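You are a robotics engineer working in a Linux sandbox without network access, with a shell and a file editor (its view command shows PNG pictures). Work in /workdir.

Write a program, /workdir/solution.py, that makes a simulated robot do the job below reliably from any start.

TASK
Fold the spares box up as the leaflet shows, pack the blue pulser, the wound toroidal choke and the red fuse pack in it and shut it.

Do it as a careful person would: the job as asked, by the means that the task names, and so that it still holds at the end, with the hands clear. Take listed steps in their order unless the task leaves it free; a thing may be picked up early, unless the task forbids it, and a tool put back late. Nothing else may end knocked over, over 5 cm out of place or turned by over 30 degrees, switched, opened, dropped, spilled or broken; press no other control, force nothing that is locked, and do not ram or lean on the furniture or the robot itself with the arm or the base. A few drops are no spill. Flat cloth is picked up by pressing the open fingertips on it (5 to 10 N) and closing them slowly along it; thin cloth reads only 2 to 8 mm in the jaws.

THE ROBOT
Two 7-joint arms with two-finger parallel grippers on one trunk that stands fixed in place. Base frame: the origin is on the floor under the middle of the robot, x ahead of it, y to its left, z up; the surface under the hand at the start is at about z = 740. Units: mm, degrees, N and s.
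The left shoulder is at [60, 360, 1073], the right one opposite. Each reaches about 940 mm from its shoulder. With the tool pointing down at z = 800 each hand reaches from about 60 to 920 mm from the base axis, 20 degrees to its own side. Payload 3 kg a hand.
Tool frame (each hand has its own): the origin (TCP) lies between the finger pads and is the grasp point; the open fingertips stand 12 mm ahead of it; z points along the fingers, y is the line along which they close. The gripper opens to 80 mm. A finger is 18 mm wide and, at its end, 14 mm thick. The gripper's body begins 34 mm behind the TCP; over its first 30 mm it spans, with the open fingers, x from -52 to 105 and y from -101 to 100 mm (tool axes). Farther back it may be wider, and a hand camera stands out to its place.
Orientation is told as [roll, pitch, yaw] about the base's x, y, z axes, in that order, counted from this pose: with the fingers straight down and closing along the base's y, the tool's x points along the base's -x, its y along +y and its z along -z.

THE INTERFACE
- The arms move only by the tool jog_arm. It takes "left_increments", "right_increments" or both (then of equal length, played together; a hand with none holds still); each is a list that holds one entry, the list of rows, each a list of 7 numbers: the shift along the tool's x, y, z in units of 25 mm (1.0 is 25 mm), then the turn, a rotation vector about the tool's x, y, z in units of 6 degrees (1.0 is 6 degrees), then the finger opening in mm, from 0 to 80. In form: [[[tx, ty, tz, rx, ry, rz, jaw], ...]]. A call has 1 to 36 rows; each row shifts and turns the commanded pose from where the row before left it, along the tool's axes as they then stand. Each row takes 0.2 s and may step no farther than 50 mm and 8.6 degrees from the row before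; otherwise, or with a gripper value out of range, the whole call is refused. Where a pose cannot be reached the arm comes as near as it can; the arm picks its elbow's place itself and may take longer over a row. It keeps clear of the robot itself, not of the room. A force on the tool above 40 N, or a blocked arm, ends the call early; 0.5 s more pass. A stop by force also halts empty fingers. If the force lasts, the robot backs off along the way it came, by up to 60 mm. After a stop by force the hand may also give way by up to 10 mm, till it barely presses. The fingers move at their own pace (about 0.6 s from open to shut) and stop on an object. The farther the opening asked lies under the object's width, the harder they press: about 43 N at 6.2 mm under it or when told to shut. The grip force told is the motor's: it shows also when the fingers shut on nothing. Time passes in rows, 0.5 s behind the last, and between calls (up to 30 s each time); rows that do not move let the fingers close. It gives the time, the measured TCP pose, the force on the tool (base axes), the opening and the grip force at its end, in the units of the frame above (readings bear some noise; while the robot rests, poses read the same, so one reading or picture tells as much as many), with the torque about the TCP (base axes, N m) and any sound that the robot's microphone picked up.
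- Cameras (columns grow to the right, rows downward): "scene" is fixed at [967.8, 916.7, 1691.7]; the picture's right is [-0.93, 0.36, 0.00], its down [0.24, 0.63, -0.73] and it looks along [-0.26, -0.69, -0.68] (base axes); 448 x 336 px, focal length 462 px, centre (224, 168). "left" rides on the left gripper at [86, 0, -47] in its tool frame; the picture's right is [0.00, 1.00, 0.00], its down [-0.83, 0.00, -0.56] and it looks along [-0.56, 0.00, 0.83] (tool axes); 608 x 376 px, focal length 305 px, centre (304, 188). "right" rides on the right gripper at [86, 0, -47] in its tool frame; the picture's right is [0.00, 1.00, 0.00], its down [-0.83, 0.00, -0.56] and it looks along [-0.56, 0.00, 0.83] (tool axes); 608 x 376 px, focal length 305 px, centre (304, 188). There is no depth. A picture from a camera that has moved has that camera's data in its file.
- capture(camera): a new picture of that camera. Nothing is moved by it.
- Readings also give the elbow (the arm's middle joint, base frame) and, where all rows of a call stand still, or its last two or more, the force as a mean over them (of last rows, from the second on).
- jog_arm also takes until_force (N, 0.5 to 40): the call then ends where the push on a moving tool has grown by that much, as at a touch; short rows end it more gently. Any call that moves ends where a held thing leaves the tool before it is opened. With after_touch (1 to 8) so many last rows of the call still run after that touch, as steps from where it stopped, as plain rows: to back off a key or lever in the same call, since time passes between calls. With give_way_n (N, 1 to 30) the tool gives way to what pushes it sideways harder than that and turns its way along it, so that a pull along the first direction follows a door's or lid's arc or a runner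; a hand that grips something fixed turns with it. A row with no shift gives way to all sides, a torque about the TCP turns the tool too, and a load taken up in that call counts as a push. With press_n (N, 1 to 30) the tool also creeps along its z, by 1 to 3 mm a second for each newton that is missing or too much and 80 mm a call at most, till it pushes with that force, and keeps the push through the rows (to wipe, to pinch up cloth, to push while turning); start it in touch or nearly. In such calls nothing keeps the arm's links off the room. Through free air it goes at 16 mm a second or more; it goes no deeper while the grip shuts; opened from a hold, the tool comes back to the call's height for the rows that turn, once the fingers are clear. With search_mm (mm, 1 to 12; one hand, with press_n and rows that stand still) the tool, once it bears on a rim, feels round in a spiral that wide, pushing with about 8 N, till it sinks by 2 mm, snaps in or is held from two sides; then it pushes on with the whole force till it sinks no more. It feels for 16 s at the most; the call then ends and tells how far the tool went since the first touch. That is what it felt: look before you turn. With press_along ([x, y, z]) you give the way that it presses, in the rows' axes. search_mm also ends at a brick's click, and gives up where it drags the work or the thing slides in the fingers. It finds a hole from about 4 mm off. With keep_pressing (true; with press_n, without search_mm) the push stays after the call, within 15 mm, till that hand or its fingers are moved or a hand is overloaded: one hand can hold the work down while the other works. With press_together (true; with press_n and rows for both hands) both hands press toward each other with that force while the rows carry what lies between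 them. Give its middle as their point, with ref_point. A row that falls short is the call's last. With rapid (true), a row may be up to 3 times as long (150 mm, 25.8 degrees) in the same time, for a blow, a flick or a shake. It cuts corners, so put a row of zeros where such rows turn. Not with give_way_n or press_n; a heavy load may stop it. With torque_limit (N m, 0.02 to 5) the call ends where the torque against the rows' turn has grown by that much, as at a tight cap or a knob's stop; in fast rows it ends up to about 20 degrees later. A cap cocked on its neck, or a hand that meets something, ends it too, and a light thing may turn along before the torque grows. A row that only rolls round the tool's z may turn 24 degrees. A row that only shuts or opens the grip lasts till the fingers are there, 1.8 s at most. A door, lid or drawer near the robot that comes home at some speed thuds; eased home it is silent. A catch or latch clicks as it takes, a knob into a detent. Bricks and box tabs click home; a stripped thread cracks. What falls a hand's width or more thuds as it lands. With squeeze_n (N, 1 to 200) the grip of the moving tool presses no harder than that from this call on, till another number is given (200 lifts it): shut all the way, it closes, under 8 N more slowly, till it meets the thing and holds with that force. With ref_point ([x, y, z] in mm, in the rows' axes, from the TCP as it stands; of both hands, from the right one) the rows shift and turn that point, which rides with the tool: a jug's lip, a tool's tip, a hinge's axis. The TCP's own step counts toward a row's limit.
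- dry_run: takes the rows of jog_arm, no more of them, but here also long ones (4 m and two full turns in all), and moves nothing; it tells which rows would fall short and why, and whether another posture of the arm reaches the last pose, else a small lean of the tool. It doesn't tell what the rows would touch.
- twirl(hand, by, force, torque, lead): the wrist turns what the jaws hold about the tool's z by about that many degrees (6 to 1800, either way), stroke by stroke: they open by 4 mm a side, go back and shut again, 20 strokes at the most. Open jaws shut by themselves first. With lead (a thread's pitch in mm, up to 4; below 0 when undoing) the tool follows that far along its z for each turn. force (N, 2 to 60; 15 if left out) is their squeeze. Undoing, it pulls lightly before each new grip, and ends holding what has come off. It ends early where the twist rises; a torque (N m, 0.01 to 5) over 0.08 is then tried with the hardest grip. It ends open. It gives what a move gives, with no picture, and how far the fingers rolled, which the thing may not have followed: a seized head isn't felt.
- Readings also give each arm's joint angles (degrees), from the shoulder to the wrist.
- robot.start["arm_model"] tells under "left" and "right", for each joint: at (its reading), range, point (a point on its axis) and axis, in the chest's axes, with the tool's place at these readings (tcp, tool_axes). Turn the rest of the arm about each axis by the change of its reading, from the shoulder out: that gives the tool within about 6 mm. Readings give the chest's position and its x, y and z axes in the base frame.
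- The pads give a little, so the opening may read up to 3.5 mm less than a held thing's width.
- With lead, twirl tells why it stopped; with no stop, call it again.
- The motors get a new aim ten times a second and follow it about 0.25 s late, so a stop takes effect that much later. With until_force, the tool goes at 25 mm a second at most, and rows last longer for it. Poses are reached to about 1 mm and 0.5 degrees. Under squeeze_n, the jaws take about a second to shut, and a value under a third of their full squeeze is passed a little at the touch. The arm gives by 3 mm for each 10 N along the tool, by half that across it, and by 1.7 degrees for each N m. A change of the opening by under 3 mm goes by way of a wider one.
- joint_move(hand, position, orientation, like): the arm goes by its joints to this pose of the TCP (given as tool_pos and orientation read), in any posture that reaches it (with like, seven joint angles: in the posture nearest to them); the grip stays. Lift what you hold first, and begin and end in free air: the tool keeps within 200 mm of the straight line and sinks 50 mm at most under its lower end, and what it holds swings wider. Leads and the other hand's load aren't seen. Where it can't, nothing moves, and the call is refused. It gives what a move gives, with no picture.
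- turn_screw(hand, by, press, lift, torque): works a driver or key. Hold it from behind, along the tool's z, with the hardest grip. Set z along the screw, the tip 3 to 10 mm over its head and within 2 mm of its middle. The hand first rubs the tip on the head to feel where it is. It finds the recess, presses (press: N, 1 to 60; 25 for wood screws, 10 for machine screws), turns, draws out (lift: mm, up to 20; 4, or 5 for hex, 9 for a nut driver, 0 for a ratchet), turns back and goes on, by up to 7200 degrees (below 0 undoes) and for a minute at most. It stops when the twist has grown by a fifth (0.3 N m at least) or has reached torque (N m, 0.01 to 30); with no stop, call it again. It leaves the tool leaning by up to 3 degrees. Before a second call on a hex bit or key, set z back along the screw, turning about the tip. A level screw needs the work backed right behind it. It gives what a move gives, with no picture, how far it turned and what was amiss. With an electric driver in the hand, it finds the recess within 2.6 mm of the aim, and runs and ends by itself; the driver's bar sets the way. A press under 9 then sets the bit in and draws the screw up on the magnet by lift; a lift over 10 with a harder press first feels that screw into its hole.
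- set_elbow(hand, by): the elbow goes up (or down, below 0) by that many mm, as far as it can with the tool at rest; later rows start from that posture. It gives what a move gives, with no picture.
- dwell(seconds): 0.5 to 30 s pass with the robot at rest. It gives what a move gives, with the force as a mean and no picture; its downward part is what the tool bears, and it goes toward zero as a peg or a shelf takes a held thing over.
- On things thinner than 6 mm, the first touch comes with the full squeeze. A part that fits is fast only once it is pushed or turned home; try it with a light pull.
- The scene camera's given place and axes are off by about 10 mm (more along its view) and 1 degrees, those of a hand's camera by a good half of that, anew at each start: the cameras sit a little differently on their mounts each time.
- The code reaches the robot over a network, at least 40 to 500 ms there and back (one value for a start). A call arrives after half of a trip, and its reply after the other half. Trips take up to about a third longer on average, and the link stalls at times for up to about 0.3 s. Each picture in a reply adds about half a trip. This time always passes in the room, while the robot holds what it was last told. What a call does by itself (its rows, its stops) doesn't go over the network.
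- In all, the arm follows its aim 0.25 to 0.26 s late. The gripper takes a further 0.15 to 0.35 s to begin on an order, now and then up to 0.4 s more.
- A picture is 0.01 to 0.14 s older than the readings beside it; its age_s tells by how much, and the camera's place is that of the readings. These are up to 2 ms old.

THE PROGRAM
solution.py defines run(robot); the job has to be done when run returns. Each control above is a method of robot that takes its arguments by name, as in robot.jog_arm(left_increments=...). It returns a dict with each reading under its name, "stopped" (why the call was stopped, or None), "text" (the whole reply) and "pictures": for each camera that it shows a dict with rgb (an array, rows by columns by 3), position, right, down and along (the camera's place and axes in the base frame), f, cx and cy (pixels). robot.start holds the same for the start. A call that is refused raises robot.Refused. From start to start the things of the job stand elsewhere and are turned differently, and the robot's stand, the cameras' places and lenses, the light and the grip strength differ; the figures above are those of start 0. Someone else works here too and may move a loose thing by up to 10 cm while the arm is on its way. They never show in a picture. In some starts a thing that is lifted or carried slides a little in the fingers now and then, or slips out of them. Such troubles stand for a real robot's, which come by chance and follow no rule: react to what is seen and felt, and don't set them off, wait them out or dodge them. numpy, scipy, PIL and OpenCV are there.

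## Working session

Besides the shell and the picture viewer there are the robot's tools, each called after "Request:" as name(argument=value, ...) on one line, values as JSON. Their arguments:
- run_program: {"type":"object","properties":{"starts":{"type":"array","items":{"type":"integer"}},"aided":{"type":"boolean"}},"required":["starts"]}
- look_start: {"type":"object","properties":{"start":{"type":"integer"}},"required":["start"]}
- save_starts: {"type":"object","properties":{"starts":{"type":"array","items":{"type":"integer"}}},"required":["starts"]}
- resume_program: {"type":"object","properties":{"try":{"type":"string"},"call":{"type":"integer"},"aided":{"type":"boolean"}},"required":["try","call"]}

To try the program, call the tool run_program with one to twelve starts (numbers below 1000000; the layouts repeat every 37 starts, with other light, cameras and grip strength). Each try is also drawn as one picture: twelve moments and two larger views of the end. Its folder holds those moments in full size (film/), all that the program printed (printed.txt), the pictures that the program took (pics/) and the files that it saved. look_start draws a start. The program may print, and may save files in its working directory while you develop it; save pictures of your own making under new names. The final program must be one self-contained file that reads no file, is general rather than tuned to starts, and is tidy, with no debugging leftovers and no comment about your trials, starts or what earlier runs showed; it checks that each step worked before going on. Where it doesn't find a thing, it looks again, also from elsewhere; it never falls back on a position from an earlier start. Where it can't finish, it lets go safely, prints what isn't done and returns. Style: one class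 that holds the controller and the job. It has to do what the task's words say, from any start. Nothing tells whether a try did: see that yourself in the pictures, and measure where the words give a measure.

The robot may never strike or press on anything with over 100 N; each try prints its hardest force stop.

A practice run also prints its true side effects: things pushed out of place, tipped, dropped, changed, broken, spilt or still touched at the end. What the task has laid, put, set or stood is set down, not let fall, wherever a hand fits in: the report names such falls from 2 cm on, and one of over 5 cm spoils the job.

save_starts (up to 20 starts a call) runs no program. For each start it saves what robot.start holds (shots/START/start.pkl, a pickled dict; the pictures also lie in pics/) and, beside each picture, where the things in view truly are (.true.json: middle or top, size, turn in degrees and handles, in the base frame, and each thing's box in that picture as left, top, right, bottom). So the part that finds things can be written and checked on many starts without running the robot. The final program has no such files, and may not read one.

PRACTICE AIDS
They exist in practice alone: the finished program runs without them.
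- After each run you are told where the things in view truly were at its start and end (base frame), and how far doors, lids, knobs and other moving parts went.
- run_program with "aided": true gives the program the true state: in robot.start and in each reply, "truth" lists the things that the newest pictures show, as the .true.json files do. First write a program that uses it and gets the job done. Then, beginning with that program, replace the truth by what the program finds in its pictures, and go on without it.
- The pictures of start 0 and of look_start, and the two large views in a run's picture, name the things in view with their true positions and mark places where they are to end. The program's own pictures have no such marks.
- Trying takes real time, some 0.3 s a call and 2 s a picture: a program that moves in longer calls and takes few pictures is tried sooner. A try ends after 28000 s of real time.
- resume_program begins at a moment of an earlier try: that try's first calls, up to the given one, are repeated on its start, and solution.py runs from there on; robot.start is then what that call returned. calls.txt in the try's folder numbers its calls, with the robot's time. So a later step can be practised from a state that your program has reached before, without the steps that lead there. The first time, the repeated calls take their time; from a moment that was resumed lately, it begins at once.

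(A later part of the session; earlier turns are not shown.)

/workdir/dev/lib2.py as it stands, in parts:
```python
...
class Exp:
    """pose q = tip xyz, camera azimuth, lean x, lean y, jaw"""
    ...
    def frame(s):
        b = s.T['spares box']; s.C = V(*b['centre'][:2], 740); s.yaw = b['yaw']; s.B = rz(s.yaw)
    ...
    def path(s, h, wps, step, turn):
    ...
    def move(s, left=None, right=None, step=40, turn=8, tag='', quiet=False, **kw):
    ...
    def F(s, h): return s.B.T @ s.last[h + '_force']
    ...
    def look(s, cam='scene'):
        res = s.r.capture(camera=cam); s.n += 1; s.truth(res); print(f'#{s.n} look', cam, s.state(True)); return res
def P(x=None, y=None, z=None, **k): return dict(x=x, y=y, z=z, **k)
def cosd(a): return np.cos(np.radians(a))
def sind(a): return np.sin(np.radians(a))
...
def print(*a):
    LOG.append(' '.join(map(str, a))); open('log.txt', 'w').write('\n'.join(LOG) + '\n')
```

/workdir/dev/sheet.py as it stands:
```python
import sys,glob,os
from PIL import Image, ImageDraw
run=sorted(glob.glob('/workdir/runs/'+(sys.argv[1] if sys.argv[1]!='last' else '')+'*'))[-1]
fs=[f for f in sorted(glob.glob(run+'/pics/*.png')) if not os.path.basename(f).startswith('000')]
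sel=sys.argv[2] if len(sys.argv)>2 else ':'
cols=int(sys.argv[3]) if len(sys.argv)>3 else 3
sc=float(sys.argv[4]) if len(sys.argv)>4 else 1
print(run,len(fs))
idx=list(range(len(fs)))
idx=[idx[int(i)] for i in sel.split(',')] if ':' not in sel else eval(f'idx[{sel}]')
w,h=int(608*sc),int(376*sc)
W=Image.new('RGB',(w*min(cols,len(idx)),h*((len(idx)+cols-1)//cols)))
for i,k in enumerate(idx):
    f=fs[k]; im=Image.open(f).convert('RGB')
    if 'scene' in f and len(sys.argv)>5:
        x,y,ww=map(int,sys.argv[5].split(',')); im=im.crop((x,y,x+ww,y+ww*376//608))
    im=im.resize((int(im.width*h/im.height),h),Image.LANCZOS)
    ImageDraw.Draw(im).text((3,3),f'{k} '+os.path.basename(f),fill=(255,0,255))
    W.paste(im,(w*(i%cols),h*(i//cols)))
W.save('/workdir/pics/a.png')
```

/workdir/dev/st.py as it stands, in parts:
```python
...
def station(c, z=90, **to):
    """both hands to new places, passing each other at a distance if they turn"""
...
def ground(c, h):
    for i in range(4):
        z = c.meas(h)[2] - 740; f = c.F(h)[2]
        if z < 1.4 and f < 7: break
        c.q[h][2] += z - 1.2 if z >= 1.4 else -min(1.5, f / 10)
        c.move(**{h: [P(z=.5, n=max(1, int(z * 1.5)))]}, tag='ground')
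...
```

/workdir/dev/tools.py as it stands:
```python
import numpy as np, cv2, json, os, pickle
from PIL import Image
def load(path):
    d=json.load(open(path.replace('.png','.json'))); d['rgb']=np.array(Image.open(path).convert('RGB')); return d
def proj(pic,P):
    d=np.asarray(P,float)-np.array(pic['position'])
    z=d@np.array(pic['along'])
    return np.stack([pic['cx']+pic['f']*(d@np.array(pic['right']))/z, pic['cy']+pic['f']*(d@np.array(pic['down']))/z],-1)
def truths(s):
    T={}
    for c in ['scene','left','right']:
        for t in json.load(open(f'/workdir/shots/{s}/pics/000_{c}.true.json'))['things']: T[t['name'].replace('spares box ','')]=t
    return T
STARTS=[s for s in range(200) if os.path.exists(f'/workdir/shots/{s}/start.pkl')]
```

```bash
cd /workdir && dev/L
```

```text
#3 t276 L[-25. 329. 0.2] F[-2 -4 9] w20 R[26.7 161.7 5.5] F[5 -3 20] w40 | box=[0 -1 2]-93t0 LS=89 RS=89 RF=90 LB=87 RB=88 WT=82 IW=97 LW=93 RW=93
#4 ground t276 L[-25. 329. 0.2] F[0 -2 8] w20 | 
#5 ground t277 L[-25. 329. 0.2] F[2 -1 7] w20 | 
#6 t281 L[-27.6 312.4 25.5] F[-3 12 6] w20 | box=[1 -2 2]-93t0 FL=42
#7 t283 L[-24.8 329.5 0.3] F[0 0 3] w20 | FL=17
#8 t286 L[-24.3 291.3 28.4] F[2 4 5] w20 | FL=79
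#9 t291 L[-25.7 248.7 7.2] F[-4 -1 19] w20 | box=[1 -1 2]-93t0 FL=172
#10 t294 L[-25.3 298. 66.5] F[0 0 0] w20 | FL=98
```

```bash
cd /workdir && cat >> dev/st.py <<'E'
def raise_lid(c, h='left'):
    mv = lambda ws, **k: c.move(**{h: ws}, **k)
    c.frame(); X = -30; o = OTHER[h]
    station(c, 70, **{h: P(X, 293, az=90, lx=0, ly=0, j=10), o: P(81.5, -40, az=-90, lx=0, ly=-15, j=40)})
    c.move(**{o: [P(z=28, n=4), P(j=0, n=5)], h: [P(z=8, n=3), P(z=3, n=3), P(z=0.5, n=4)]})
    ground(c, h)
    def arc(a, d, up=0, **k): return P(X, 79.1 + 10.5 + (196.1 - d) * cosd(a), .5 + max(0, (196.1 - d) * sind(a) - up), **k)
    mv([arc(0, 4, n=5), P(n=2)] + [arc(a, 4) for a in (1, 3, 6, 10, 15, 20, 25, 30, 35, 40)])
    mv([arc(40, -15, n=2), P(y=300, n=3), P(z=20, n=3)])
    mv([arc(12, 2, 18, n=3)] + [arc(a, 2, 18) for a in range(15, 61, 5)])
    mv([arc(a, 2, 18) for a in range(65, 91, 5)])
def shut(c, h='left'):
    mv = lambda ws, **k: c.move(**{h: ws}, **k)
    X = -30; o = OTHER[h]
    def arc(a, **k): return P(X, 79.1 + 10 + 128 * cosd(a), 51 + 128 * sind(a), **k)
    mv([arc(a) for a in (95, 100, 105, 110)])
    c.move(**{o: [P(j=40, n=4), P(z=70, n=3), P(200, -60, n=4)]})
    mv([arc(a) for a in range(115, 141, 5)])
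    mv([arc(a) for a in range(145, 161, 5)])
    mv([arc(a) for a in range(163, 173, 3)])
    mv([arc(a) for a in range(175, 182, 2)] + [P(n=10)])
    mv([P(z=70, n=3)])
    mv([P(y=60, z=200, n=6)])
E
cat > dev/e15.py <<'E'
def run(robot):
    c = Exp(robot)
    raise_lid(c); shut(c)
E
cat dev/lib2.py dev/st.py dev/e15.py > solution.py
```

```text
(no output)
```

Request:
resume_program(try="039_start4", call=120, aided=true)

```text
start 4: the program ran to its end; ended at 336 s after 15 calls; force stops 0; side effects: none; picture: runs/040_start4/film.png
truly, at the start (base frame, mm): spares box middle [505.0, -14.0, 741.0], turned -90.0 degrees; blue pulser middle [556.0, -195.0, 750.0], turned -71.0 degrees; spares box inside top [507.0, -14.0, 743.0], turned -90.0 degrees; wound toroidal choke middle [652.0, -195.0, 750.0], turned 15.0 degrees; red fuse pack middle [365.0, -227.0, 750.0], turned -136.0 degrees; leaflet middle [515.0, -393.0, 873.0], turned 176.0 degrees; spares box left side middle [506.0, 92.0, 741.0], turned to 0.0 degrees (shut 90.0, open 0.0); spares box front wall middle [402.0, -13.0, 741.0], turned to -0.0 degrees (shut 90.0, open 0.0); spares box left front ear middle [401.0, 92.0, 741.0], turned to -0.0 degrees (shut 90.0, open 0.0); spares box wall top middle [375.0, -13.0, 741.0], turned to -0.0 degrees (shut 90.0, open 0.0); spares box back wall middle [609.0, -15.0, 741.0], turned to -0.0 degrees (shut 90.0, open 0.0); spares box left back ear middle [609.0, 91.0, 741.0], turned to 0.0 degrees (shut 90.0, open 0.0); spares box inner wall middle [348.0, -13.0, 741.0], turned to 0.0 degrees (shut 90.0, open 0.0); spares box right side middle [505.0, -120.0, 741.0], turned to 0.0 degrees (shut 90.0, open 0.0); spares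 box right front ear middle [400.0, -119.0, 741.0], turned to -0.0 degrees (shut 90.0, open 0.0); spares box right back ear middle [607.0, -120.0, 741.0], turned to 0.0 degrees (shut 90.0, open 0.0)
truly, at the end (base frame, mm): spares box middle [397.0, -5.0, 741.0], turned -93.0 degrees; blue pulser middle [556.0, -195.0, 750.0], turned -71.0 degrees; spares box inside top [399.0, -5.0, 743.0], turned -93.0 degrees; wound toroidal choke middle [652.0, -195.0, 750.0], turned 15.0 degrees; red fuse pack middle [365.0, -227.0, 750.0], turned -136.0 degrees; spares box right side middle [393.0, -87.0, 766.0], turned to 89.9 degrees (shut 90.0, open 0.0); spares box left back ear middle [477.0, 45.0, 766.0], turned to 86.9 degrees (shut 90.0, open 0.0); spares box wall top middle [321.0, -1.0, 790.0], turned to 82.1 degrees (shut 90.0, open 0.0); spares box left side middle [401.0, 76.0, 766.0], turned to 89.3 degrees (shut 90.0, open 0.0); spares box right back ear middle [471.0, -64.0, 766.0], turned to 87.8 degrees (shut 90.0, open 0.0); spares box inner wall middle [325.0, -1.0, 767.0], turned to 96.9 degrees (shut 90.0, open 0.0); spares box front wall middle [318.0, -1.0, 766.0], turned to 89.5 degrees (shut 90.0, open 0.0); spares box back wall middle [500.0, -11.0, 742.0], turned to 1.8 degrees (shut 90.0, open 0.0); spares box left lid wing middle [596.0, 60.0, 784.0], turned to 93.3 degrees (shut 90.0, open 0.0); spares box lid middle [594.0, -16.0, 766.0], turned to 16.0 degrees (shut 90.0, open 0.0); spares box right lid wing middle [588.0, -92.0, 784.0], turned to 92.6 degrees (shut 90.0, open 0.0)
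truly, parts that move: spares box left side turns from 90 (shut) to 0 (open) degrees: 0 at the start, 0 to 89.4 on the way, 89.3 at the end; spares box front wall turns from 90 (shut) to 0 (open) degrees: -0 at the start, -0 to 89.5 on the way, 89.5 at the end; spares box left front ear turns from 90 (shut) to 0 (open) degrees: -0 at the start, -0 to -0 on the way, -0 at the end; spares box wall top turns from 90 (shut) to 0 (open) degrees: -0 at the start, -0 to 82.1 on the way, 82.1 at the end; spares box back wall turns from 90 (shut) to 0 (open) degrees: -0 at the start, -0.1 to 21.3 on the way, 1.8 at the end; spares box left back ear turns from 90 (shut) to 0 (open) degrees: 0 at the start, 0 to 86.9 on the way, 86.9 at the end; spares box inner wall turns from 90 (shut) to 0 (open) degrees: 0 at the start, 0 to 97 on the way, 96.9 at the end; spares box right side turns from 90 (shut) to 0 (open) degrees: 0 at the start, 0 to 89.9 on the way, 89.9 at the end
```

```bash
cd /workdir && dev/L
```

```text
#3 t304 L[-30.5 292.5 0.4] F[0 1 1] w10 R[82.2 -38.9 26.] F[0 -1 0] w3 | box=[0 0 2]-93t0 LS=89 RS=89 LB=87 RB=88 WT=82 IW=97 LW=93 RW=93 FL=98
#4 t308 L[-31.1 236.6 124.6] F[0 2 1] w10 | RS=90 BW=21 LID=24
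#5 t311 L[-28.2 299.7 22.4] F[0 -1 0] w10 | BW=3 LID=4 FL=97
#6 t314 L[-30.7 186.5 150.6] F[0 2 2] w10 | box=[0 -1 2]-93t0 BW=12 LID=58
#7 t316 L[-30.3 90.3 176.6] F[0 0 0] w10 | box=[0 0 2]-93t0 BW=2 LID=16
#8 t318 L[-30.5 44.7 168.3] F[0 0 0] w10 | 
#9 t324 R[198.6 -60.2 66.6] F[-1 -1 0] w40 | box=[0 0 1]-93t0
#10 t326 L[-29.9 -10.2 132.7] F[0 0 0] w10 | 
#11 t327 L[-29.8 -31.8 92.5] F[0 1 0] w10 | 
#12 t329 L[-30. -37.9 67.1] F[0 1 0] w10 | 
#13 t332 L[-28.9 -38.8 46.7] F[0 0 0] w10 | 
#14 t334 L[-29.4 -40. 67.5] F[0 1 0] w10 | 
#15 t336 L[-29.9 60.7 199.3] F[0 1 0] w10 | 
```

```bash
cd /workdir && cat >> dev/st.py <<'E'
def raise_lid(c, h='left'):
    mv = lambda ws, **k: c.move(**{h: ws}, **k)
    c.frame(); X = -35; o = OTHER[h]
    station(c, 70, **{h: P(X, 278, az=180, lx=0, ly=0, j=50), o: P(81.5, -45, az=-90, lx=0, ly=-15, j=40)})
    c.move(**{o: [P(z=28, n=4), P(j=0, n=5)], h: [P(z=14, n=4), P(y=275.2, j=0, n=5)]})
    def arc(a):
        t = a / 4
        return P(X, 79.1 + 196.1 * cosd(a) - 12.5 * sind(t), 1.5 + 196.1 * sind(a) + 12.5 * cosd(t), ly=-t)
    mv([arc(a) for a in range(5, 46, 5)])
    mv([arc(a) for a in range(50, 96, 5)] + [P(n=15)])
    mv([arc(a) for a in range(90, 49, -5)])
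    mv([P(j=80, n=4), P(y=225, z=230, n=3)])
def shut(c, h='left'):
    mv = lambda ws, **k: c.move(**{h: ws}, **k)
    X = -20; o = OTHER[h]
    mv([P(X, 260, 220, az=90, ly=10, j=30), P(z=110, n=4), P(y=215, n=3)])
    mv([P(X, 87 + 196 * cosd(a), 196 * sind(a) - 38 + (a - 50) / 3) for a in range(50, 91, 5)])
    def arc(a, r, **k): return P(X, 79.1 + 10 + r * cosd(a), 51 + r * sind(a), **k)
    mv([arc(a, 122 + (a - 90) / 10) for a in (95, 100, 105, 110)])
    c.move(**{o: [P(j=40, n=4), P(z=70, n=3), P(200, -60, n=4)]})
    mv([arc(a, 124) for a in range(115, 141, 5)])
    mv([arc(a, 124) for a in range(145, 161, 5)])
    mv([arc(a, 124) for a in range(163, 173, 3)])
    mv([arc(a, 124) for a in range(175, 182, 2)] + [P(n=10)])
    mv([P(z=70, n=3)])
    mv([P(y=60, z=200, n=6)])
E
cat dev/lib2.py dev/st.py dev/e15.py > solution.py
```

```text
(no output)
```

Request:
resume_program(try="039_start4", call=120, aided=true)

```text
start 4: the program ran to its end; ended at 347 s after 17 calls; force stops 0; side effects: kitbox is still touched; picture: runs/041_start4/film.png
truly, at the start (base frame, mm): spares box middle [505.0, -14.0, 741.0], turned -90.0 degrees; blue pulser middle [556.0, -195.0, 750.0], turned -71.0 degrees; spares box inside top [507.0, -14.0, 743.0], turned -90.0 degrees; wound toroidal choke middle [652.0, -195.0, 750.0], turned 15.0 degrees; red fuse pack middle [365.0, -227.0, 750.0], turned -136.0 degrees; leaflet middle [515.0, -393.0, 873.0], turned 176.0 degrees; spares box left side middle [506.0, 92.0, 741.0], turned to 0.0 degrees (shut 90.0, open 0.0); spares box front wall middle [402.0, -13.0, 741.0], turned to -0.0 degrees (shut 90.0, open 0.0); spares box left front ear middle [401.0, 92.0, 741.0], turned to -0.0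 degrees (shut 90.0, open 0.0); spares box wall top middle [375.0, -13.0, 741.0], turned to -0.0 degrees (shut 90.0, open 0.0); spares box back wall middle [609.0, -15.0, 741.0], turned to -0.0 degrees (shut 90.0, open 0.0); spares box left back ear middle [609.0, 91.0, 741.0], turned to 0.0 degrees (shut 90.0, open 0.0); spares box inner wall middle [348.0, -13.0, 741.0], turned to 0.0 degrees (shut 90.0, open 0.0); spares box right side middle [505.0, -120.0, 741.0], turned to 0.0 degrees (shut 90.0, open 0.0); spares box right front ear middle [400.0, -119.0, 741.0], turned to -0.0 degrees (shut 90.0, open 0.0); spares box right back ear middle [607.0, -120.0, 741.0], turned to 0.0 degrees (shut 90.0, open 0.0)
truly, at the end (base frame, mm): spares box middle [200.0, 3.0, 164.0], turned -79.0 degrees; blue pulser middle [556.0, -195.0, 750.0], turned -71.0 degrees; wound toroidal choke middle [652.0, -195.0, 750.0], turned 15.0 degrees; red fuse pack middle [365.0, -227.0, 750.0], turned -136.0 degrees; leaflet middle [515.0, -393.0, 873.0], turned 176.0 degrees
truly, parts that move: spares box left side turns from 90 (shut) to 0 (open) degrees: 0 at the start, 0 to 89.4 on the way, 89.3 at the end; spares box front wall turns from 90 (shut) to 0 (open) degrees: -0 at the start, -0 to -0 on the way, -0 at the end; spares box left front ear turns from 90 (shut) to 0 (open) degrees: -0 at the start, -0 to -0 on the way, -0 at the end; spares box wall top turns from 90 (shut) to 0 (open) degrees: -0 at the start, -0 to -0 on the way, -0 at the end; spares box back wall turns from 90 (shut) to 0 (open) degrees: -0 at the start, -0.1 to 90.5 on the way, 50.1 at the end; spares box left back ear turns from 90 (shut) to 0 (open) degrees: 0 at the start, 0 to 90 on the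 way, 87.7 at the end; spares box inner wall turns from 90 (shut) to 0 (open) degrees: 0 at the start, 0 to 97 on the way, 97 at the end; spares box right side turns from 90 (shut) to 0 (open) degrees: 0 at the start, 0 to 90.3 on the way, 90.1 at the end
```

```bash
cd /workdir && dev/L
```

```text
#3 t309 L[-35.9 275.9 14.4] F[-1 4 1] w3 R[81.9 -45.8 26.3] F[1 -4 1] w3 | box=[0 1 2]-93t0 LS=89 RS=90 LB=87 RB=88 IW=97 LW=93 RW=93 FL=91
#4 t311 L[-34.2 215. 153.2] F[-2 3 1] w3 | box=[0 2 2]-93t0 BW=32 LID=17 FL=52
#5 t317 L[-34.4 56.1 208.6] F[-1 0 0] w3 | box=[-1 2 3]-93t1 LB=89 RB=89 BW=82 LID=18 FL=14
#6 t319 L[-36.1 203.5 163.2] F[-2 2 3] w3 | box=[1 1 2]-93t0 LB=87 RB=88 BW=40 LID=13 FL=50
#7 t322 L[-36.2 224.2 231.7] F[0 0 0] w80 | box=[1 2 2]-93t0 BW=37 LID=8 FL=51
#8 t327 L[-20.6 214.4 112.6] F[0 4 4] w30 | box=[1 1 1]-93t0 BW=39 LID=14 FL=54
#9 t330 L[-20.2 85.4 169.9] F[0 1 0] w30 | box=[0 2 2]-93t0 LB=89 RB=89 BW=82 FL=1
#10 t331 L[-20.9 44.5 166.2] F[-1 0 0] w30 | LB=90 RB=90 BW=90 LID=21 FL=6
#11 t335 R[197.6 -59. 67.6] F[0 -1 0] w40 | box=[0 -45 1]-93t0 LB=89 RB=89 BW=79 LID=15 FL=29
#12 t337 L[-21.2 -8.1 129.5] F[1 0 1] w30 | box=[0 -66 1]-93t0 LB=90 RB=90 BW=90 LID=21 FL=38
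#13 t339 L[-19.3 -28.9 91.4] F[-1 0 0] w30 | box=[3 -149 -8]-90t19 LB=88 RB=89 BW=63 LID=11 RW=92 FL=34
#14 t340 L[-19.9 -34.9 66.8] F[0 1 1] w30 | box=[3 -148 -8]-90t21 BW=65 FL=33
#15 t344 L[-20.2 -35.6 47.1] F[0 0 1] w30 | box=[3 -147 -8]-90t21 BW=67
#16 t345 L[-19.9 -36.2 68.4] F[0 0 -1] w30 | box=[3 -145 -18]-90t41 RB=88 BW=50 LID=9
#17 t347 L[-19.2 59.8 198.9] F[-1 0 0] w30 | box=[2 -197 -576]-79t17 // heard: thud
```

```bash
cd /workdir && cat >> dev/st.py <<'E'
def push_shut(c, h='left'):
    mv = lambda ws, **k: c.move(**{h: ws}, **k)
    c.frame(); X = -15; o = OTHER[h]
    station(c, 70, **{h: P(X, 293, az=90, lx=0, ly=0, j=10), o: P(20, -100, az=-90, lx=0, ly=-30, j=80)})
    c.move(**{o: [P(z=28, n=4), P(y=-90, n=2)], h: [P(z=8, n=3), P(z=3, n=3), P(z=0.5, n=4)]})
    ground(c, h)
    def arc(a, d, up=0, **k): return P(X, 127.2 + 10.5 + (148 - d) * cosd(a), .5 + max(0, (148 - d) * sind(a) - up), **k)
    mv([arc(0, 4, n=5), P(n=2)] + [arc(a, 4) for a in (1, 3, 6, 10, 15, 20, 25, 30, 35, 40)])
    mv([arc(40, -15, n=2), P(y=300, n=3), P(z=10, n=3)])
    mv([arc(15, 0, 30, n=3)] + [arc(a, 0, 30) for a in range(20, 91, 10)])
    for y, z in ((100, 122), (70, 122), (45, 120), (20, 112), (0, 100), (-15, 85), (-25, 70), (-30, 58), (-30, 50)):
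        mv([P(X, y, z, lx=-10, ly=15, n=3)])
    mv([P(n=15)])
    mv([P(z=70, n=3)])
    mv([P(y=60, z=200, n=6)])
E
cat > dev/e15.py <<'E'
def run(robot):
    c = Exp(robot)
    push_shut(c)
E
cat dev/lib2.py dev/st.py dev/e15.py > solution.py
```

```text
(no output)
```

Request:
resume_program(try="039_start4", call=120, aided=true)

```text
start 4: the program ran to its end; ended at 330 s after 16 calls; force stops 3, the hardest at 44 N; side effects: kitbox lid is still touched; picture: runs/042_start4/film.png
truly, at the start (base frame, mm): spares box middle [505.0, -14.0, 741.0], turned -90.0 degrees; blue pulser middle [556.0, -195.0, 750.0], turned -71.0 degrees; spares box inside top [507.0, -14.0, 743.0], turned -90.0 degrees; wound toroidal choke middle [652.0, -195.0, 750.0], turned 15.0 degrees; red fuse pack middle [365.0, -227.0, 750.0], turned -136.0 degrees; leaflet middle [515.0, -393.0, 873.0], turned 176.0 degrees; spares box left side middle [506.0, 92.0, 741.0], turned to 0.0 degrees (shut 90.0, open 0.0); spares box front wall middle [402.0, -13.0, 741.0], turned to -0.0 degrees (shut 90.0, open 0.0); spares box left front ear middle [401.0, 92.0, 741.0], turned to -0.0 degrees (shut 90.0, open 0.0); spares box wall top middle [375.0, -13.0, 741.0], turned to -0.0 degrees (shut 90.0, open 0.0); spares box back wall middle [609.0, -15.0, 741.0], turned to -0.0 degrees (shut 90.0, open 0.0); spares box left back ear middle [609.0, 91.0, 741.0], turned to 0.0 degrees (shut 90.0, open 0.0); spares box inner wall middle [348.0, -13.0, 741.0], turned to 0.0 degrees (shut 90.0, open 0.0); spares box right side middle [505.0, -120.0, 741.0], turned to 0.0 degrees (shut 90.0, open 0.0); spares box right front ear middle [400.0, -119.0, 741.0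], turned to -0.0 degrees (shut 90.0, open 0.0); spares box right back ear middle [607.0, -120.0, 741.0], turned to 0.0 degrees (shut 90.0, open 0.0)
truly, at the end (base frame, mm): spares box middle [398.0, -1.0, 741.0], turned -91.0 degrees; blue pulser middle [556.0, -195.0, 750.0], turned -71.0 degrees; wound toroidal choke middle [652.0, -195.0, 750.0], turned 15.0 degrees; red fuse pack middle [365.0, -227.0, 750.0], turned -136.0 degrees; spares box front wall middle [319.0, -1.0, 766.0], turned to 89.5 degrees (shut 90.0, open 0.0); spares box wall top middle [322.0, -1.0, 790.0], turned to 80.6 degrees (shut 90.0, open 0.0); spares box inner wall middle [326.0, -1.0, 767.0], turned to 98.4 degrees (shut 90.0, open 0.0); spares box lid flap middle [369.0, -1.0, 790.0], turned to 96.5 degrees (shut 90.0, open 0.0); spares box lid middle [443.0, -2.0, 791.0], turned to 126.3 degrees (shut 90.0, open 0.0); spares box left side middle [399.0, 81.0, 766.0], turned to 88.3 degrees (shut 90.0, open 0.0); spares box left lid wing middle [437.0, 66.0, 776.0], turned to 118.2 degrees (shut 90.0, open 0.0); spares box right lid wing middle [435.0, -70.0, 776.0], turned to 118.1 degrees (shut 90.0, open 0.0); spares box left back ear middle [448.0, 77.0, 766.0], turned to 172.0 degrees (shut 90.0, open 0.0); spares box right side middle [397.0, -84.0, 766.0], turned to 88.3 degrees (shut 90.0, open 0.0); spares box right back ear middle [446.0, -80.0, 766.0], turned to 172.0 degrees (shut 90.0, open 0.0); spares box back wall middle [496.0, -2.0, 757.0], turned to 38.9 degrees (shut 90.0, open 0.0)
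truly, parts that move: spares box left side turns from 90 (shut) to 0 (open) degrees: 0 at the start, 0 to 89.4 on the way, 88.3 at the end; spares box front wall turns from 90 (shut) to 0 (open) degrees: -0 at the start, -0 to 89.5 on the way, 89.5 at the end; spares box left front ear turns from 90 (shut) to 0 (open) degrees: -0 at the start, -0 to -0 on the way, -0 at the end; spares box wall top turns from 90 (shut) to 0 (open) degrees: -0 at the start, -0 to 80.6 on the way, 80.6 at the end; spares box back wall turns from 90 (shut) to 0 (open) degrees: -0 at the start, -1.8 to 38.9 on the way, 38.9 at the end; spares box left back ear turns from 90 (shut) to 0 (open) degrees: 0 at the start, 0 to 172 on the way, 172 at the end; spares box inner wall turns from 90 (shut) to 0 (open) degrees: 0 at the start, 0 to 98.4 on the way, 98.4 at the end; spares box right side turns from 90 (shut) to 0 (open) degrees: 0 at the start, 0 to 89.3 on the way, 88.3 at the end
```

```bash
cd /workdir && dev/L
```

```text
#3 t306 L[-15.9 292.1 0.2] F[-1 0 0] w10 R[20.1 -89.2 25.] F[0 1 0] w80 | box=[0 0 2]-93t0 LS=89 RS=89 LB=87 RB=88 IW=97 LW=93 RW=93 FL=98
#4 t310 L[-17.6 249. 93.2] F[0 5 3] w10 | box=[-1 -4 4]-92t2 BW=4 LID=36
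#5 t312 L[-15.9 297.7 11.2] F[-1 0 0] w10 | box=[-1 4 2]-93t0 BW=-2 LID=8
#6 t315 L[-12.9 137.6 119.1] F[0 1 1] w10 | box=[-1 0 1]-93t0 IW=96 BW=4 LID=86 FL=97
#7 t317 L[-14.1 100.5 121.6] F[0 4 2] w10 | box=[-1 -2 2]-93t0 LB=107 RB=108 BW=14 LID=93
#8 t318 L[-15.8 68.8 120.9] F[0 2 1] w10 | box=[-2 0 4]-92t2 LB=143 RB=144 BW=24 LID=98 LW=105 RW=104
#9 t319 L[-15.8 44.2 120.7] F[1 2 1] w10 | box=[-2 3 12]-91t8 LB=158 RB=158 LID=110 LW=106 RW=105
#10 t320 L[-16. 18.8 110.7] F[0 1 0] w10 | box=[-3 5 23]-91t16 LB=167 RB=167 LID=124
#11 t322 L[-14.8 -0.5 98.1] F[-1 1 0] w10 | box=[-3 4 15]-91t10 LB=171 RB=171 BW=27 LID=127 LW=104 RW=104
#12 t323 L[-13.6 -16.4 83.6] F[0 0 2] w10 | box=[-3 1 1]-91t0 LB=172 RB=172 BW=33 LW=105 RW=105
#13 t324 L[-14.2 -22.2 74.1] F[3 6 14] w9 | box=[-3 0 1]-91t0 BW=36 LID=128 LW=116 RW=116
#14 t326 L[-13.9 -22.6 73.7] F[-1 2 8] w10 | box=[-4 1 1]-91t0 LS=88 RS=88 IW=97 BW=37 LID=127 LW=117 RW=117 // stopped in row 3 (left hand): th
#15 t328 L[-13.8 -23.3 73.3] F[-1 0 8] w10 | box=[-3 1 1]-91t0 IW=98 BW=38 LW=118 FL=96 // stopped in row 6 (left hand): th
#16 t330 L[-13.9 -24.2 72.7] F[-2 2 9] w10 | box=[-4 1 1]-91t0 BW=39 LID=126 RW=118 // stopped in row 6 (left hand): th
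```

```bash
cd /workdir && python3 - <<'E'
import sys; sys.path.insert(0,'dev')
from tools import *
T=truths(4)
for k,t in T.items():
    if k in('blue pulser','wound toroidal choke','red fuse pack','inside','spares box','leaflet'): print({a:b for a,b in t.items() if a!='box'})
import collections
for n in ('blue pulser','wound toroidal choke','red fuse pack','spares box','inside'):
    print(n, collections.Counter(tuple(truths(s)[n]['size']) for s in STARTS if n in truths(s)))
E
cat >> dev/st.py <<'E'
def pack(c, h='right'):
    mv = lambda ws, **k: c.move(**{h: ws}, **k)
    c.frame()
    for name, to, turn in (('blue pulser', (-35, -25), 0), ('wound toroidal choke', (35, -25), 0), ('red fuse pack', (0, 35), 0)):
        t = c.T[name]; p = c.B.T @ (np.array(t['centre']) - c.C)
        az = (t['yaw'] + turn - c.yaw + 90) % 180 - 90
        mv([P(z=90), P(p[0], p[1], 90, az=az, lx=0, ly=0, j=78), P(z=20, n=3), P(z=4, n=2), P(n=3)]); f0 = c.F(h)[2]
        mv([P(j=0, n=5), P(z=70, n=4), P(n=4)]); print('weight', f0 - c.F(h)[2])
        mv([P(*to, 70, az=0), P(z=20, n=3), P(z=8, n=3), P(n=2)])
        mv([P(j=c.last[h + '_width'] + 8, n=4), P(z=90, n=4)])
E
cat > dev/e15.py <<'E'
def run(robot):
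    c = Exp(robot)
    c.move(right=[P(j=40, n=4), P(z=90, n=3)], left=[P(-250, 200, 230, ly=0)])
    c.look('scene')
    pack(c)
E
cat dev/lib2.py dev/st.py dev/e15.py > solution.py
```

```text
{'name': 'spares box', 'centre': [505.0, -14.0, 741.0], 'size': [163.0, 158.0, 3.0], 'yaw': -90.0, 'tilt': 0, 'foot_top_z': [740.0, 743.0]}
{'name': 'blue pulser', 'centre': [556.0, -195.0, 750.0], 'size': [46.0, 55.0, 21.0], 'yaw': -71.0, 'tilt': 0, 'foot_top_z': [740.0, 761.0]}
{'name': 'spares box inside', 'top': [507.0, -14.0, 743.0], 'size': [136.0, 121.0], 'yaw': -90.0}
{'name': 'wound toroidal choke', 'centre': [652.0, -195.0, 750.0], 'size': [42.0, 42.0, 20.0], 'yaw': 15.0, 'tilt': 0, 'foot_top_z': [740.0, 760.0]}
{'name': 'red fuse pack', 'centre': [365.0, -227.0, 750.0], 'size': [52.0, 30.0, 20.0], 'yaw': -136.0, 'tilt': 0, 'foot_top_z': [740.0, 760.0]}
{'name': 'leaflet', 'centre': [515.0, -393.0, 873.0], 'size': [420.0, 193.0, 265.0], 'yaw': 176.0, 'tilt': 0, 'foot_top_z': [740.0, 1005.0]}
blue pulser Counter({(46.0, 55.0, 21.0): 39})
wound toroidal choke Counter({(42.0, 42.0, 20.0): 39})
red fuse pack Counter({(52.0, 30.0, 20.0): 39})
spares box Counter({(163.0, 158.0, 3.0): 39})
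inside Counter({(136.0, 121.0): 39})
```

Request:
resume_program(try="041_start4", call=127, aided=true)

```text
start 4: the program ran to its end; ended at 371 s after 14 calls; force stops 0; side effects: none; picture: runs/043_start4/film.png
truly, at the start (base frame, mm): spares box middle [505.0, -14.0, 741.0], turned -90.0 degrees; blue pulser middle [556.0, -195.0, 750.0], turned -71.0 degrees; spares box inside top [507.0, -14.0, 743.0], turned -90.0 degrees; wound toroidal choke middle [652.0, -195.0, 750.0], turned 15.0 degrees; red fuse pack middle [365.0, -227.0, 750.0], turned -136.0 degrees; leaflet middle [515.0, -393.0, 873.0], turned 176.0 degrees; spares box left side middle [506.0, 92.0, 741.0], turned to 0.0 degrees (shut 90.0, open 0.0); spares box front wall middle [402.0, -13.0, 741.0], turned to -0.0 degrees (shut 90.0, open 0.0); spares box left front ear middle [401.0, 92.0, 741.0], turned to -0.0 degrees (shut 90.0, open 0.0); spares box wall top middle [375.0, -13.0, 741.0], turned to -0.0 degrees (shut 90.0, open 0.0); spares box back wall middle [609.0, -15.0, 741.0], turned to -0.0 degrees (shut 90.0, open 0.0); spares box left back ear middle [609.0, 91.0, 741.0], turned to 0.0 degrees (shut 90.0, open 0.0); spares box inner wall middle [348.0, -13.0, 741.0], turned to 0.0 degrees (shut 90.0, open 0.0); spares box right side middle [505.0, -120.0, 741.0], turned to 0.0 degrees (shut 90.0, open 0.0); spares box right front ear middle [400.0, -119.0, 741.0], turned to -0.0 degrees (shut 90.0, open 0.0); spares box right back ear middle [607.0, -120.0, 741.0], turned to 0.0 degrees (shut 90.0, open 0.0)
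truly, at the end (base frame, mm): spares box middle [400.0, 5.0, 741.0], turned -84.0 degrees; blue pulser middle [376.0, 30.0, 753.0], turned -101.0 degrees; spares box inside top [402.0, 5.0, 743.0], turned -84.0 degrees; wound toroidal choke middle [385.0, -41.0, 753.0], turned 86.0 degrees; red fuse pack middle [437.0, -7.0, 753.0], turned -93.0 degrees; spares box right back ear middle [483.0, -41.0, 765.0], turned to 85.6 degrees (shut 90.0, open 0.0); spares box right side middle [409.0, -76.0, 766.0], turned to 90.4 degrees (shut 90.0, open 0.0); spares box back wall middle [499.0, 16.0, 754.0], turned to 30.8 degrees (shut 90.0, open 0.0); spares box left back ear middle [471.0, 68.0, 766.0], turned to 87.0 degrees (shut 90.0, open 0.0); spares box wall top middle [324.0, -3.0, 790.0], turned to 82.1 degrees (shut 90.0, open 0.0); spares box left side middle [391.0, 86.0, 766.0], turned to 89.3 degrees (shut 90.0, open 0.0); spares box inner wall middle [328.0, -3.0, 767.0], turned to 97.0 degrees (shut 90.0, open 0.0); spares box front wall middle [321.0, -3.0, 766.0], turned to 89.5 degrees (shut 90.0, open 0.0); spares box lid middle [578.0, 24.0, 811.0], turned to 6.5 degrees (shut 90.0, open 0.0); spares box right lid wing middle [578.0, -52.0, 828.0], turned to 92.6 degrees (shut 90.0, open 0.0); spares box left lid wing middle [561.0, 99.0, 828.0], turned to 93.2 degrees (shut 90.0, open 0.0)
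truly, parts that move: spares box left side turns from 90 (shut) to 0 (open) degrees: 0 at the start, 0 to 89.4 on the way, 89.3 at the end; spares box front wall turns from 90 (shut) to 0 (open) degrees: -0 at the start, -0 to 89.5 on the way, 89.5 at the end; spares box left front ear turns from 90 (shut) to 0 (open) degrees: -0 at the start, -0 to -0 on the way, -0 at the end; spares box wall top turns from 90 (shut) to 0 (open) degrees: -0 at the start, -0 to 82.1 on the way, 82.1 at the end; spares box back wall turns from 90 (shut) to 0 (open) degrees: -0 at the start, -0.1 to 82.4 on the way, 30.8 at the end; spares box left back ear turns from 90 (shut) to 0 (open) degrees: 0 at the start, 0 to 89 on the way, 87 at the end; spares box inner wall turns from 90 (shut) to 0 (open) degrees: 0 at the start, 0 to 97 on the way, 97 at the end; spares box right side turns from 90 (shut) to 0 (open) degrees: 0 at the start, 0 to 90.4 on the way, 90.4 at the end
```

```bash
cd /workdir && dev/L
```

```text
#1 t324 L[-248.5 201.3 224.3] F[-1 0 0] w80 R[79.8 -47.7 88.7] F[0 0 -1] w40 | box=[0 0 1]-93t0 LS=89 RS=90 LB=87 RB=88 IW=97 BW=37 LID=8 LW=93 RW=93 FL=51
#2 look scene box=[0 0 1]-93t0 LS=89 RS=90 LB=87 RB=88 WT=82 IW=97 BW=37 LID=8 LW=93 RW=93 FL=51
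#3 t330 R[178.3 167.2 4.] F[0 -1 0] w78 | 
#4 t334 R[177.9 167. 69.] F[-1 0 -1] w54 | 
weight 1.3
#5 t338 R[-37.9 -23.3 6.7] F[0 0 0] w54 | box=[-15 -5 1]-83t0 BW=36
#6 t341 R[-36.5 -23.6 90.4] F[-1 1 -1] w63 | box=[-15 -10 1]-83t0 LID=7
#7 t345 R[174.1 261.3 4.3] F[0 0 0] w78 | 
#8 t350 R[174.6 263. 69.9] F[0 0 -1] w41 | 
weight 1.0
#9 t354 R[34.1 -23.2 7.4] F[0 1 -1] w41 | 
#10 t357 R[34. -24.7 89.6] F[0 -1 0] w49 | box=[-13 -14 1]-84t0 BW=35
#11 t361 R[220.9 -23.5 3.9] F[0 1 0] w78 | 
#12 t365 R[220.7 -22.5 70.2] F[0 0 -1] w29 | 
weight 1.1
#13 t368 R[-2.1 36.7 7.] F[0 0 1] w29 | box=[-12 -7 1]-84t0 RB=86 BW=31
#14 t371 R[-1. 36. 89.2] F[0 0 0] w38 | box=[-11 0 1]-84t0 LID=6
```

```bash
cd /workdir && cat >> dev/st.py <<'E'
def shut(c, h='left'):
    mv = lambda ws, **k: c.move(**{h: ws}, **k)
    X = -25; o = OTHER[h]; ov = lambda ws, **k: c.move(**{o: ws}, **k)
    c.frame()
    c.move(**{h: [P(X - 100, 300, 220, az=90, lx=0, ly=10, j=30), P(X), P(z=80, n=4), P(y=250, n=3)], o: [P(15, -110, 90, az=-90, ly=-25, j=60), P(z=30, n=3), P(y=-90, n=2)]})
    mv([P(X, 87 + 196 * cosd(a), 196 * sind(a) - 38 + (a - 40) / 4) for a in range(40, 91, 5)] + [P(n=10)])
    def arc(a, r, **k): return P(X, 79.1 + 10 + r * cosd(a), 48.5 + r * sind(a), ly=20, **k)
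    mv([arc(a, 122 - (a - 90) / 2) for a in range(95, 131, 5)])
    mv([arc(a, 102) for a in range(135, 161, 5)])
    def e(y, z, n=3): return P(25, y - 8, z - 4, j=20, n=n)
    ov([e(-112, 30), e(-112, 76), e(-100, 76)])
    ov([e(-85, 68)])
    ov([e(-70, 64)])
    ov([e(-67, 64)])
    mv([arc(a, 102) for a in (162, 164, 166)])
    mv([arc(a, 102) for a in (168, 170)])
    ov([e(-110, 64)])
    mv([arc(a, 102) for a in (172, 174, 176)])
    mv([arc(a, 102) for a in (178, 180, 181)] + [P(n=10)])
    mv([P(z=70, n=3)])
    mv([P(y=60, z=200, n=6), P(n=25)])
E
cat > dev/e15.py <<'E'
def run(robot):
    c = Exp(robot)
    shut(c)
E
cat dev/lib2.py dev/st.py dev/e15.py > solution.py
```

```text
(no output)
```

Request:
resume_program(try="043_start4", call=141, aided=true)

```text
start 4: the program ran to its end; ended at 410 s after 15 calls; force stops 0; side effects: kitbox flap is still touched; picture: runs/044_start4/film.png
truly, at the start (base frame, mm): spares box middle [505.0, -14.0, 741.0], turned -90.0 degrees; blue pulser middle [556.0, -195.0, 750.0], turned -71.0 degrees; spares box inside top [507.0, -14.0, 743.0], turned -90.0 degrees; wound toroidal choke middle [652.0, -195.0, 750.0], turned 15.0 degrees; red fuse pack middle [365.0, -227.0, 750.0], turned -136.0 degrees; leaflet middle [515.0, -393.0, 873.0], turned 176.0 degrees; spares box left side middle [506.0, 92.0, 741.0], turned to 0.0 degrees (shut 90.0, open 0.0); spares box front wall middle [402.0, -13.0, 741.0], turned to -0.0 degrees (shut 90.0, open 0.0); spares box left front ear middle [401.0, 92.0, 741.0], turned to -0.0 degrees (shut 90.0, open 0.0); spares box wall top middle [375.0, -13.0, 741.0], turned to -0.0 degrees (shut 90.0, open 0.0); spares box back wall middle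 [609.0, -15.0, 741.0], turned to -0.0 degrees (shut 90.0, open 0.0); spares box left back ear middle [609.0, 91.0, 741.0], turned to 0.0 degrees (shut 90.0, open 0.0); spares box inner wall middle [348.0, -13.0, 741.0], turned to 0.0 degrees (shut 90.0, open 0.0); spares box right side middle [505.0, -120.0, 741.0], turned to 0.0 degrees (shut 90.0, open 0.0); spares box right front ear middle [400.0, -119.0, 741.0], turned to -0.0 degrees (shut 90.0, open 0.0); spares box right back ear middle [607.0, -120.0, 741.0], turned to 0.0 degrees (shut 90.0, open 0.0)
truly, at the end (base frame, mm): spares box middle [401.0, 5.0, 741.0], turned -83.0 degrees; wound toroidal choke middle [385.0, -41.0, 753.0], turned 87.0 degrees; red fuse pack middle [438.0, -6.0, 753.0], turned -93.0 degrees; spares box lid flap middle [450.0, 11.0, 938.0], turned to -7.0 degrees (shut 90.0, open 0.0); spares box wall top middle [326.0, -3.0, 790.0], turned to 82.4 degrees (shut 90.0, open 0.0); spares box front wall middle [322.0, -4.0, 766.0], turned to 89.4 degrees (shut 90.0, open 0.0); spares box lid middle [481.0, 15.0, 850.0], turned to 57.0 degrees (shut 90.0, open 0.0); spares box left lid wing middle [454.0, 88.0, 846.0], turned to 92.8 degrees (shut 90.0, open 0.0); spares box right side middle [411.0, -75.0, 766.0], turned to 90.4 degrees (shut 90.0, open 0.0); spares box right lid wing middle [472.0, -63.0, 846.0], turned to 92.2 degrees (shut 90.0, open 0.0); spares box left side middle [392.0, 87.0, 766.0], turned to 89.4 degrees (shut 90.0, open 0.0); spares box left back ear middle [471.0, 69.0, 766.0], turned to 87.4 degrees (shut 90.0, open 0.0); spares box back wall middle [494.0, 16.0, 761.0], turned to 54.0 degrees (shut 90.0, open 0.0); spares box right back ear middle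 [484.0, -40.0, 765.0], turned to 88.3 degrees (shut 90.0, open 0.0); leaflet middle [515.0, -393.0, 873.0], turned 176.0 degrees
truly, parts that move: spares box left side turns from 90 (shut) to 0 (open) degrees: 0 at the start, 0 to 89.4 on the way, 89.4 at the end; spares box front wall turns from 90 (shut) to 0 (open) degrees: -0 at the start, -0 to 89.5 on the way, 89.4 at the end; spares box left front ear turns from 90 (shut) to 0 (open) degrees: -0 at the start, -0 to -0 on the way, -0 at the end; spares box wall top turns from 90 (shut) to 0 (open) degrees: -0 at the start, -0 to 82.4 on the way, 82.4 at the end; spares box back wall turns from 90 (shut) to 0 (open) degrees: -0 at the start, -0 to 90.5 on the way, 54 at the end; spares box left back ear turns from 90 (shut) to 0 (open) degrees: 0 at the start, 0 to 90 on the way, 87.4 at the end; spares box inner wall turns from 90 (shut) to 0 (open) degrees: 0 at the start, 0 to 97 on the way, 96.6 at the end; spares box right side turns from 90 (shut) to 0 (open) degrees: 0 at the start, 0 to 90.4 on the way, 90.4 at the end
```

```bash
cd /workdir && dev/L
```

```text
#1 t377 L[-27.4 249. 83.2] F[0 1 2] w31 R[14.1 -91.5 29.3] F[1 -1 -1] w60 | box=[0 -2 1]-84t0 LS=89 RS=90 LB=87 RB=86 FW=90 WT=82 IW=97 BW=36 LID=10 LW=93 RW=93 FL=88
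#2 t382 L[-27.2 88.1 173.1] F[0 1 0] w31 | box=[1 -2 1]-84t0 LB=89 RB=89 BW=78 LID=15 FL=62
#3 t385 L[-25.4 22.5 129.9] F[1 1 1] w31 | box=[1 -2 1]-83t0 LB=90 RB=90 FW=89 BW=90 LID=37
#4 t386 L[-25.1 -7.4 87.4] F[0 2 1] w31 | box=[0 0 1]-83t0 FW=90 BW=89 LID=69 RW=92 FL=-26
#5 t389 R[24.3 -108.2 71.9] F[0 1 0] w20 | BW=90 LID=67 FL=6
#6 t390 R[25.8 -94.2 64.9] F[0 0 0] w20 | 
#7 t392 R[24.5 -80. 60.5] F[0 -1 -1] w20 | box=[0 1 1]-83t0 LB=89 BW=88 LID=70 FL=-10
#8 t393 R[23.8 -76.7 61.1] F[0 -2 0] w20 | FL=-15
#9 t394 L[-25.6 -11.7 77.1] F[1 0 4] w30 | LB=90 BW=89 LID=76 FL=-42
#10 t395 L[-26.1 -12.5 70.3] F[0 1 4] w30 | box=[-1 1 1]-83t0 BW=88 LID=81 FL=-56
#11 t397 R[23.8 -118.3 60.3] F[1 1 1] w20 | BW=89 FL=-9
#12 t398 L[-25.7 -13.5 58.3] F[0 -1 2] w30 | LB=89 BW=88 LID=89
#13 t401 L[-25.9 -12.9 52.5] F[-2 0 9] w30 | RB=89 FW=89 BW=87 LID=94 FL=-49
#14 t403 L[-25.3 -14.3 72.4] F[-1 1 0] w30 | box=[0 1 1]-83t0 BW=86 LID=82 FL=-9
#15 t410 L[-25.8 58.8 202.2] F[0 0 0] w30 | LB=87 RB=88 BW=54 LID=57 FL=-7
```

```bash
cd /workdir && cat > dev/e15.py <<'E'
def run(robot):
    c = Exp(robot); h = 'left'
    mv = lambda ws, **k: c.move(**{h: ws}, **k)
    X = -25; o = OTHER[h]; ov = lambda ws, **k: c.move(**{o: ws}, **k)
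    def arc(a, r, **k): return P(X, 79.1 + 10 + r * cosd(a), 48.5 + r * sind(a), ly=20, **k)
    def e(y, z, n=3): return P(25, y - 8, z - 4, j=20, n=n)
    ov([e(-135, 30), e(-135, 76)])
    mv([arc(a, 102) for a in range(135, 161, 5)])
    ov([e(-100, 76)])
    ov([e(-85, 68)])
    ov([e(-70, 64)])
    ov([e(-67, 64)])
    mv([arc(a, 102) for a in (162, 164, 166)])
    mv([arc(a, 102) for a in (168, 170)])
    ov([e(-130, 64)])
    mv([arc(a, 102) for a in (172, 174, 176)])
    mv([arc(a, 102) for a in (178, 180, 181)] + [P(n=10)])
    mv([P(z=70, n=3)])
    mv([P(y=60, z=200, n=6), P(n=25)])
E
cat dev/lib2.py dev/st.py dev/e15.py > solution.py
```

```text
(no output)
```

Request:
resume_program(try="044_start4", call=144, aided=true)

```text
start 4: the program ran to its end; ended at 410 s after 13 calls; force stops 0; side effects: none; picture: runs/045_start4/film.png
truly, at the start (base frame, mm): spares box middle [505.0, -14.0, 741.0], turned -90.0 degrees; blue pulser middle [556.0, -195.0, 750.0], turned -71.0 degrees; spares box inside top [507.0, -14.0, 743.0], turned -90.0 degrees; wound toroidal choke middle [652.0, -195.0, 750.0], turned 15.0 degrees; red fuse pack middle [365.0, -227.0, 750.0], turned -136.0 degrees; leaflet middle [515.0, -393.0, 873.0], turned 176.0 degrees; spares box left side middle [506.0, 92.0, 741.0], turned to 0.0 degrees (shut 90.0, open 0.0); spares box front wall middle [402.0, -13.0, 741.0], turned to -0.0 degrees (shut 90.0, open 0.0); spares box left front ear middle [401.0, 92.0, 741.0], turned to -0.0 degrees (shut 90.0, open 0.0); spares box wall top middle [375.0, -13.0, 741.0], turned to -0.0 degrees (shut 90.0, open 0.0); spares box back wall middle [609.0, -15.0, 741.0], turned to -0.0 degrees (shut 90.0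, open 0.0); spares box left back ear middle [609.0, 91.0, 741.0], turned to 0.0 degrees (shut 90.0, open 0.0); spares box inner wall middle [348.0, -13.0, 741.0], turned to 0.0 degrees (shut 90.0, open 0.0); spares box right side middle [505.0, -120.0, 741.0], turned to 0.0 degrees (shut 90.0, open 0.0); spares box right front ear middle [400.0, -119.0, 741.0], turned to -0.0 degrees (shut 90.0, open 0.0); spares box right back ear middle [607.0, -120.0, 741.0], turned to 0.0 degrees (shut 90.0, open 0.0)
truly, at the end (base frame, mm): spares box middle [396.0, 4.0, 741.0], turned -83.0 degrees; blue pulser middle [372.0, 29.0, 753.0], turned -100.0 degrees; spares box inside top [398.0, 4.0, 743.0], turned -83.0 degrees; wound toroidal choke middle [381.0, -43.0, 753.0], turned 87.0 degrees; red fuse pack middle [434.0, -7.0, 753.0], turned -92.0 degrees; spares box wall top middle [321.0, -6.0, 790.0], turned to 82.3 degrees (shut 90.0, open 0.0); spares box front wall middle [318.0, -6.0, 766.0], turned to 89.5 degrees (shut 90.0, open 0.0); spares box inner wall middle [325.0, -5.0, 767.0], turned to 96.7 degrees (shut 90.0, open 0.0); spares box lid flap middle [329.0, -5.0, 763.0], turned to 86.2 degrees (shut 90.0, open 0.0); spares box lid middle [402.0, 4.0, 786.0], turned to 93.7 degrees (shut 90.0, open 0.0); spares box right side middle [406.0, -77.0, 766.0], turned to 90.4 degrees (shut 90.0, open 0.0); spares box right lid wing middle [409.0, -71.0, 768.0], turned to 92.6 degrees (shut 90.0, open 0.0); spares box left lid wing middle [391.0, 80.0, 768.0], turned to 93.2 degrees (shut 90.0, open 0.0); spares box left side middle [386.0, 85.0, 766.0], turned to 89.5 degrees (shut 90.0, open 0.0); spares box left back ear middle [465.0, 67.0, 766.0], turned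 to 89.5 degrees (shut 90.0, open 0.0); spares box back wall middle [475.0, 13.0, 766.0], turned to 88.8 degrees (shut 90.0, open 0.0)
truly, parts that move: spares box left side turns from 90 (shut) to 0 (open) degrees: 0 at the start, 0 to 89.5 on the way, 89.5 at the end; spares box front wall turns from 90 (shut) to 0 (open) degrees: -0 at the start, -0 to 89.5 on the way, 89.5 at the end; spares box left front ear turns from 90 (shut) to 0 (open) degrees: -0 at the start, -0 to -0 on the way, -0 at the end; spares box wall top turns from 90 (shut) to 0 (open) degrees: -0 at the start, -0 to 82.3 on the way, 82.3 at the end; spares box back wall turns from 90 (shut) to 0 (open) degrees: -0 at the start, -0 to 90.5 on the way, 88.8 at the end; spares box left back ear turns from 90 (shut) to 0 (open) degrees: 0 at the start, 0 to 90 on the way, 89.5 at the end; spares box inner wall turns from 90 (shut) to 0 (open) degrees: 0 at the start, 0 to 97 on the way, 96.7 at the end; spares box right side turns from 90 (shut) to 0 (open) degrees: 0 at the start, 0 to 90.4 on the way, 90.4 at the end
```

```bash
cd /workdir && dev/L
```

```text
#1 t386 R[24.9 -142.4 74.5] F[0 1 -1] w20 | box=[0 -1 1]-83t0 LS=89 RS=90 LB=90 RB=90 FW=90 WT=82 IW=97 BW=90 LID=36 LW=93 RW=93 FL=62
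#2 t388 L[-25.3 -5.3 83.3] F[1 0 1] w31 | LID=68
#3 t390 R[26.4 -107.5 74.4] F[0 1 1] w20 | 
#4 t391 R[25.6 -93.6 66.2] F[0 -1 -1] w20 | FL=68
#5 t392 R[25.5 -78.8 60.6] F[2 -3 -5] w20 | LID=67 FL=92
#6 t394 R[24.3 -75.1 61.] F[0 -3 -4] w20 | FL=101
#7 t395 L[-25.8 -8.7 74.2] F[2 3 4] w30 | LID=75 FL=106
#8 t396 L[-25.9 -10.2 68.2] F[-1 4 7] w31 | LID=80 FL=112
#9 t397 R[23.7 -135. 60.7] F[0 0 -1] w20 | box=[0 -2 1]-83t0 FW=89 LID=83 FL=95
#10 t399 L[-26. -13.2 55.7] F[-1 0 1] w30 | BW=89 LID=90 FL=90
#11 t402 L[-25.2 -12.7 50.1] F[-4 0 16] w30 | LS=90 FW=90 LID=94 FL=86
#12 t403 L[-26.3 -12.7 69.6] F[-1 0 0] w31 | 
#13 t410 L[-27. 58.2 199.1] F[-1 0 0] w31 | 
```

```bash
cd /workdir && ls runs | head -5; ls runs/001*/pics runs/002*/pics | head -30; python3 dev/sheet.py 002 : 2 1.0
```

```text
003_start4
004_start4
005_start4
006_start4
007_start4ls: cannot access 'runs/001*/pics': No such file or directory
ls: cannot access 'runs/002*/pics': No such file or directory
Traceback (most recent call last):
  File "/workdir/dev/sheet.py", line 3, in <module>
    run=sorted(glob.glob('/workdir/runs/'+(sys.argv[1] if sys.argv[1]!='last' else '')+'*'))[-1]
        ~~~~~~~~~~~~~~~~~~~~~~~~~~~~~~~~~~~~~~~~~~~~~~~~~~~~~~~~~~~~~~~~~~~~~~~~~~~~~~~~~~~~^^^^
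IndexError: list index out of range
```

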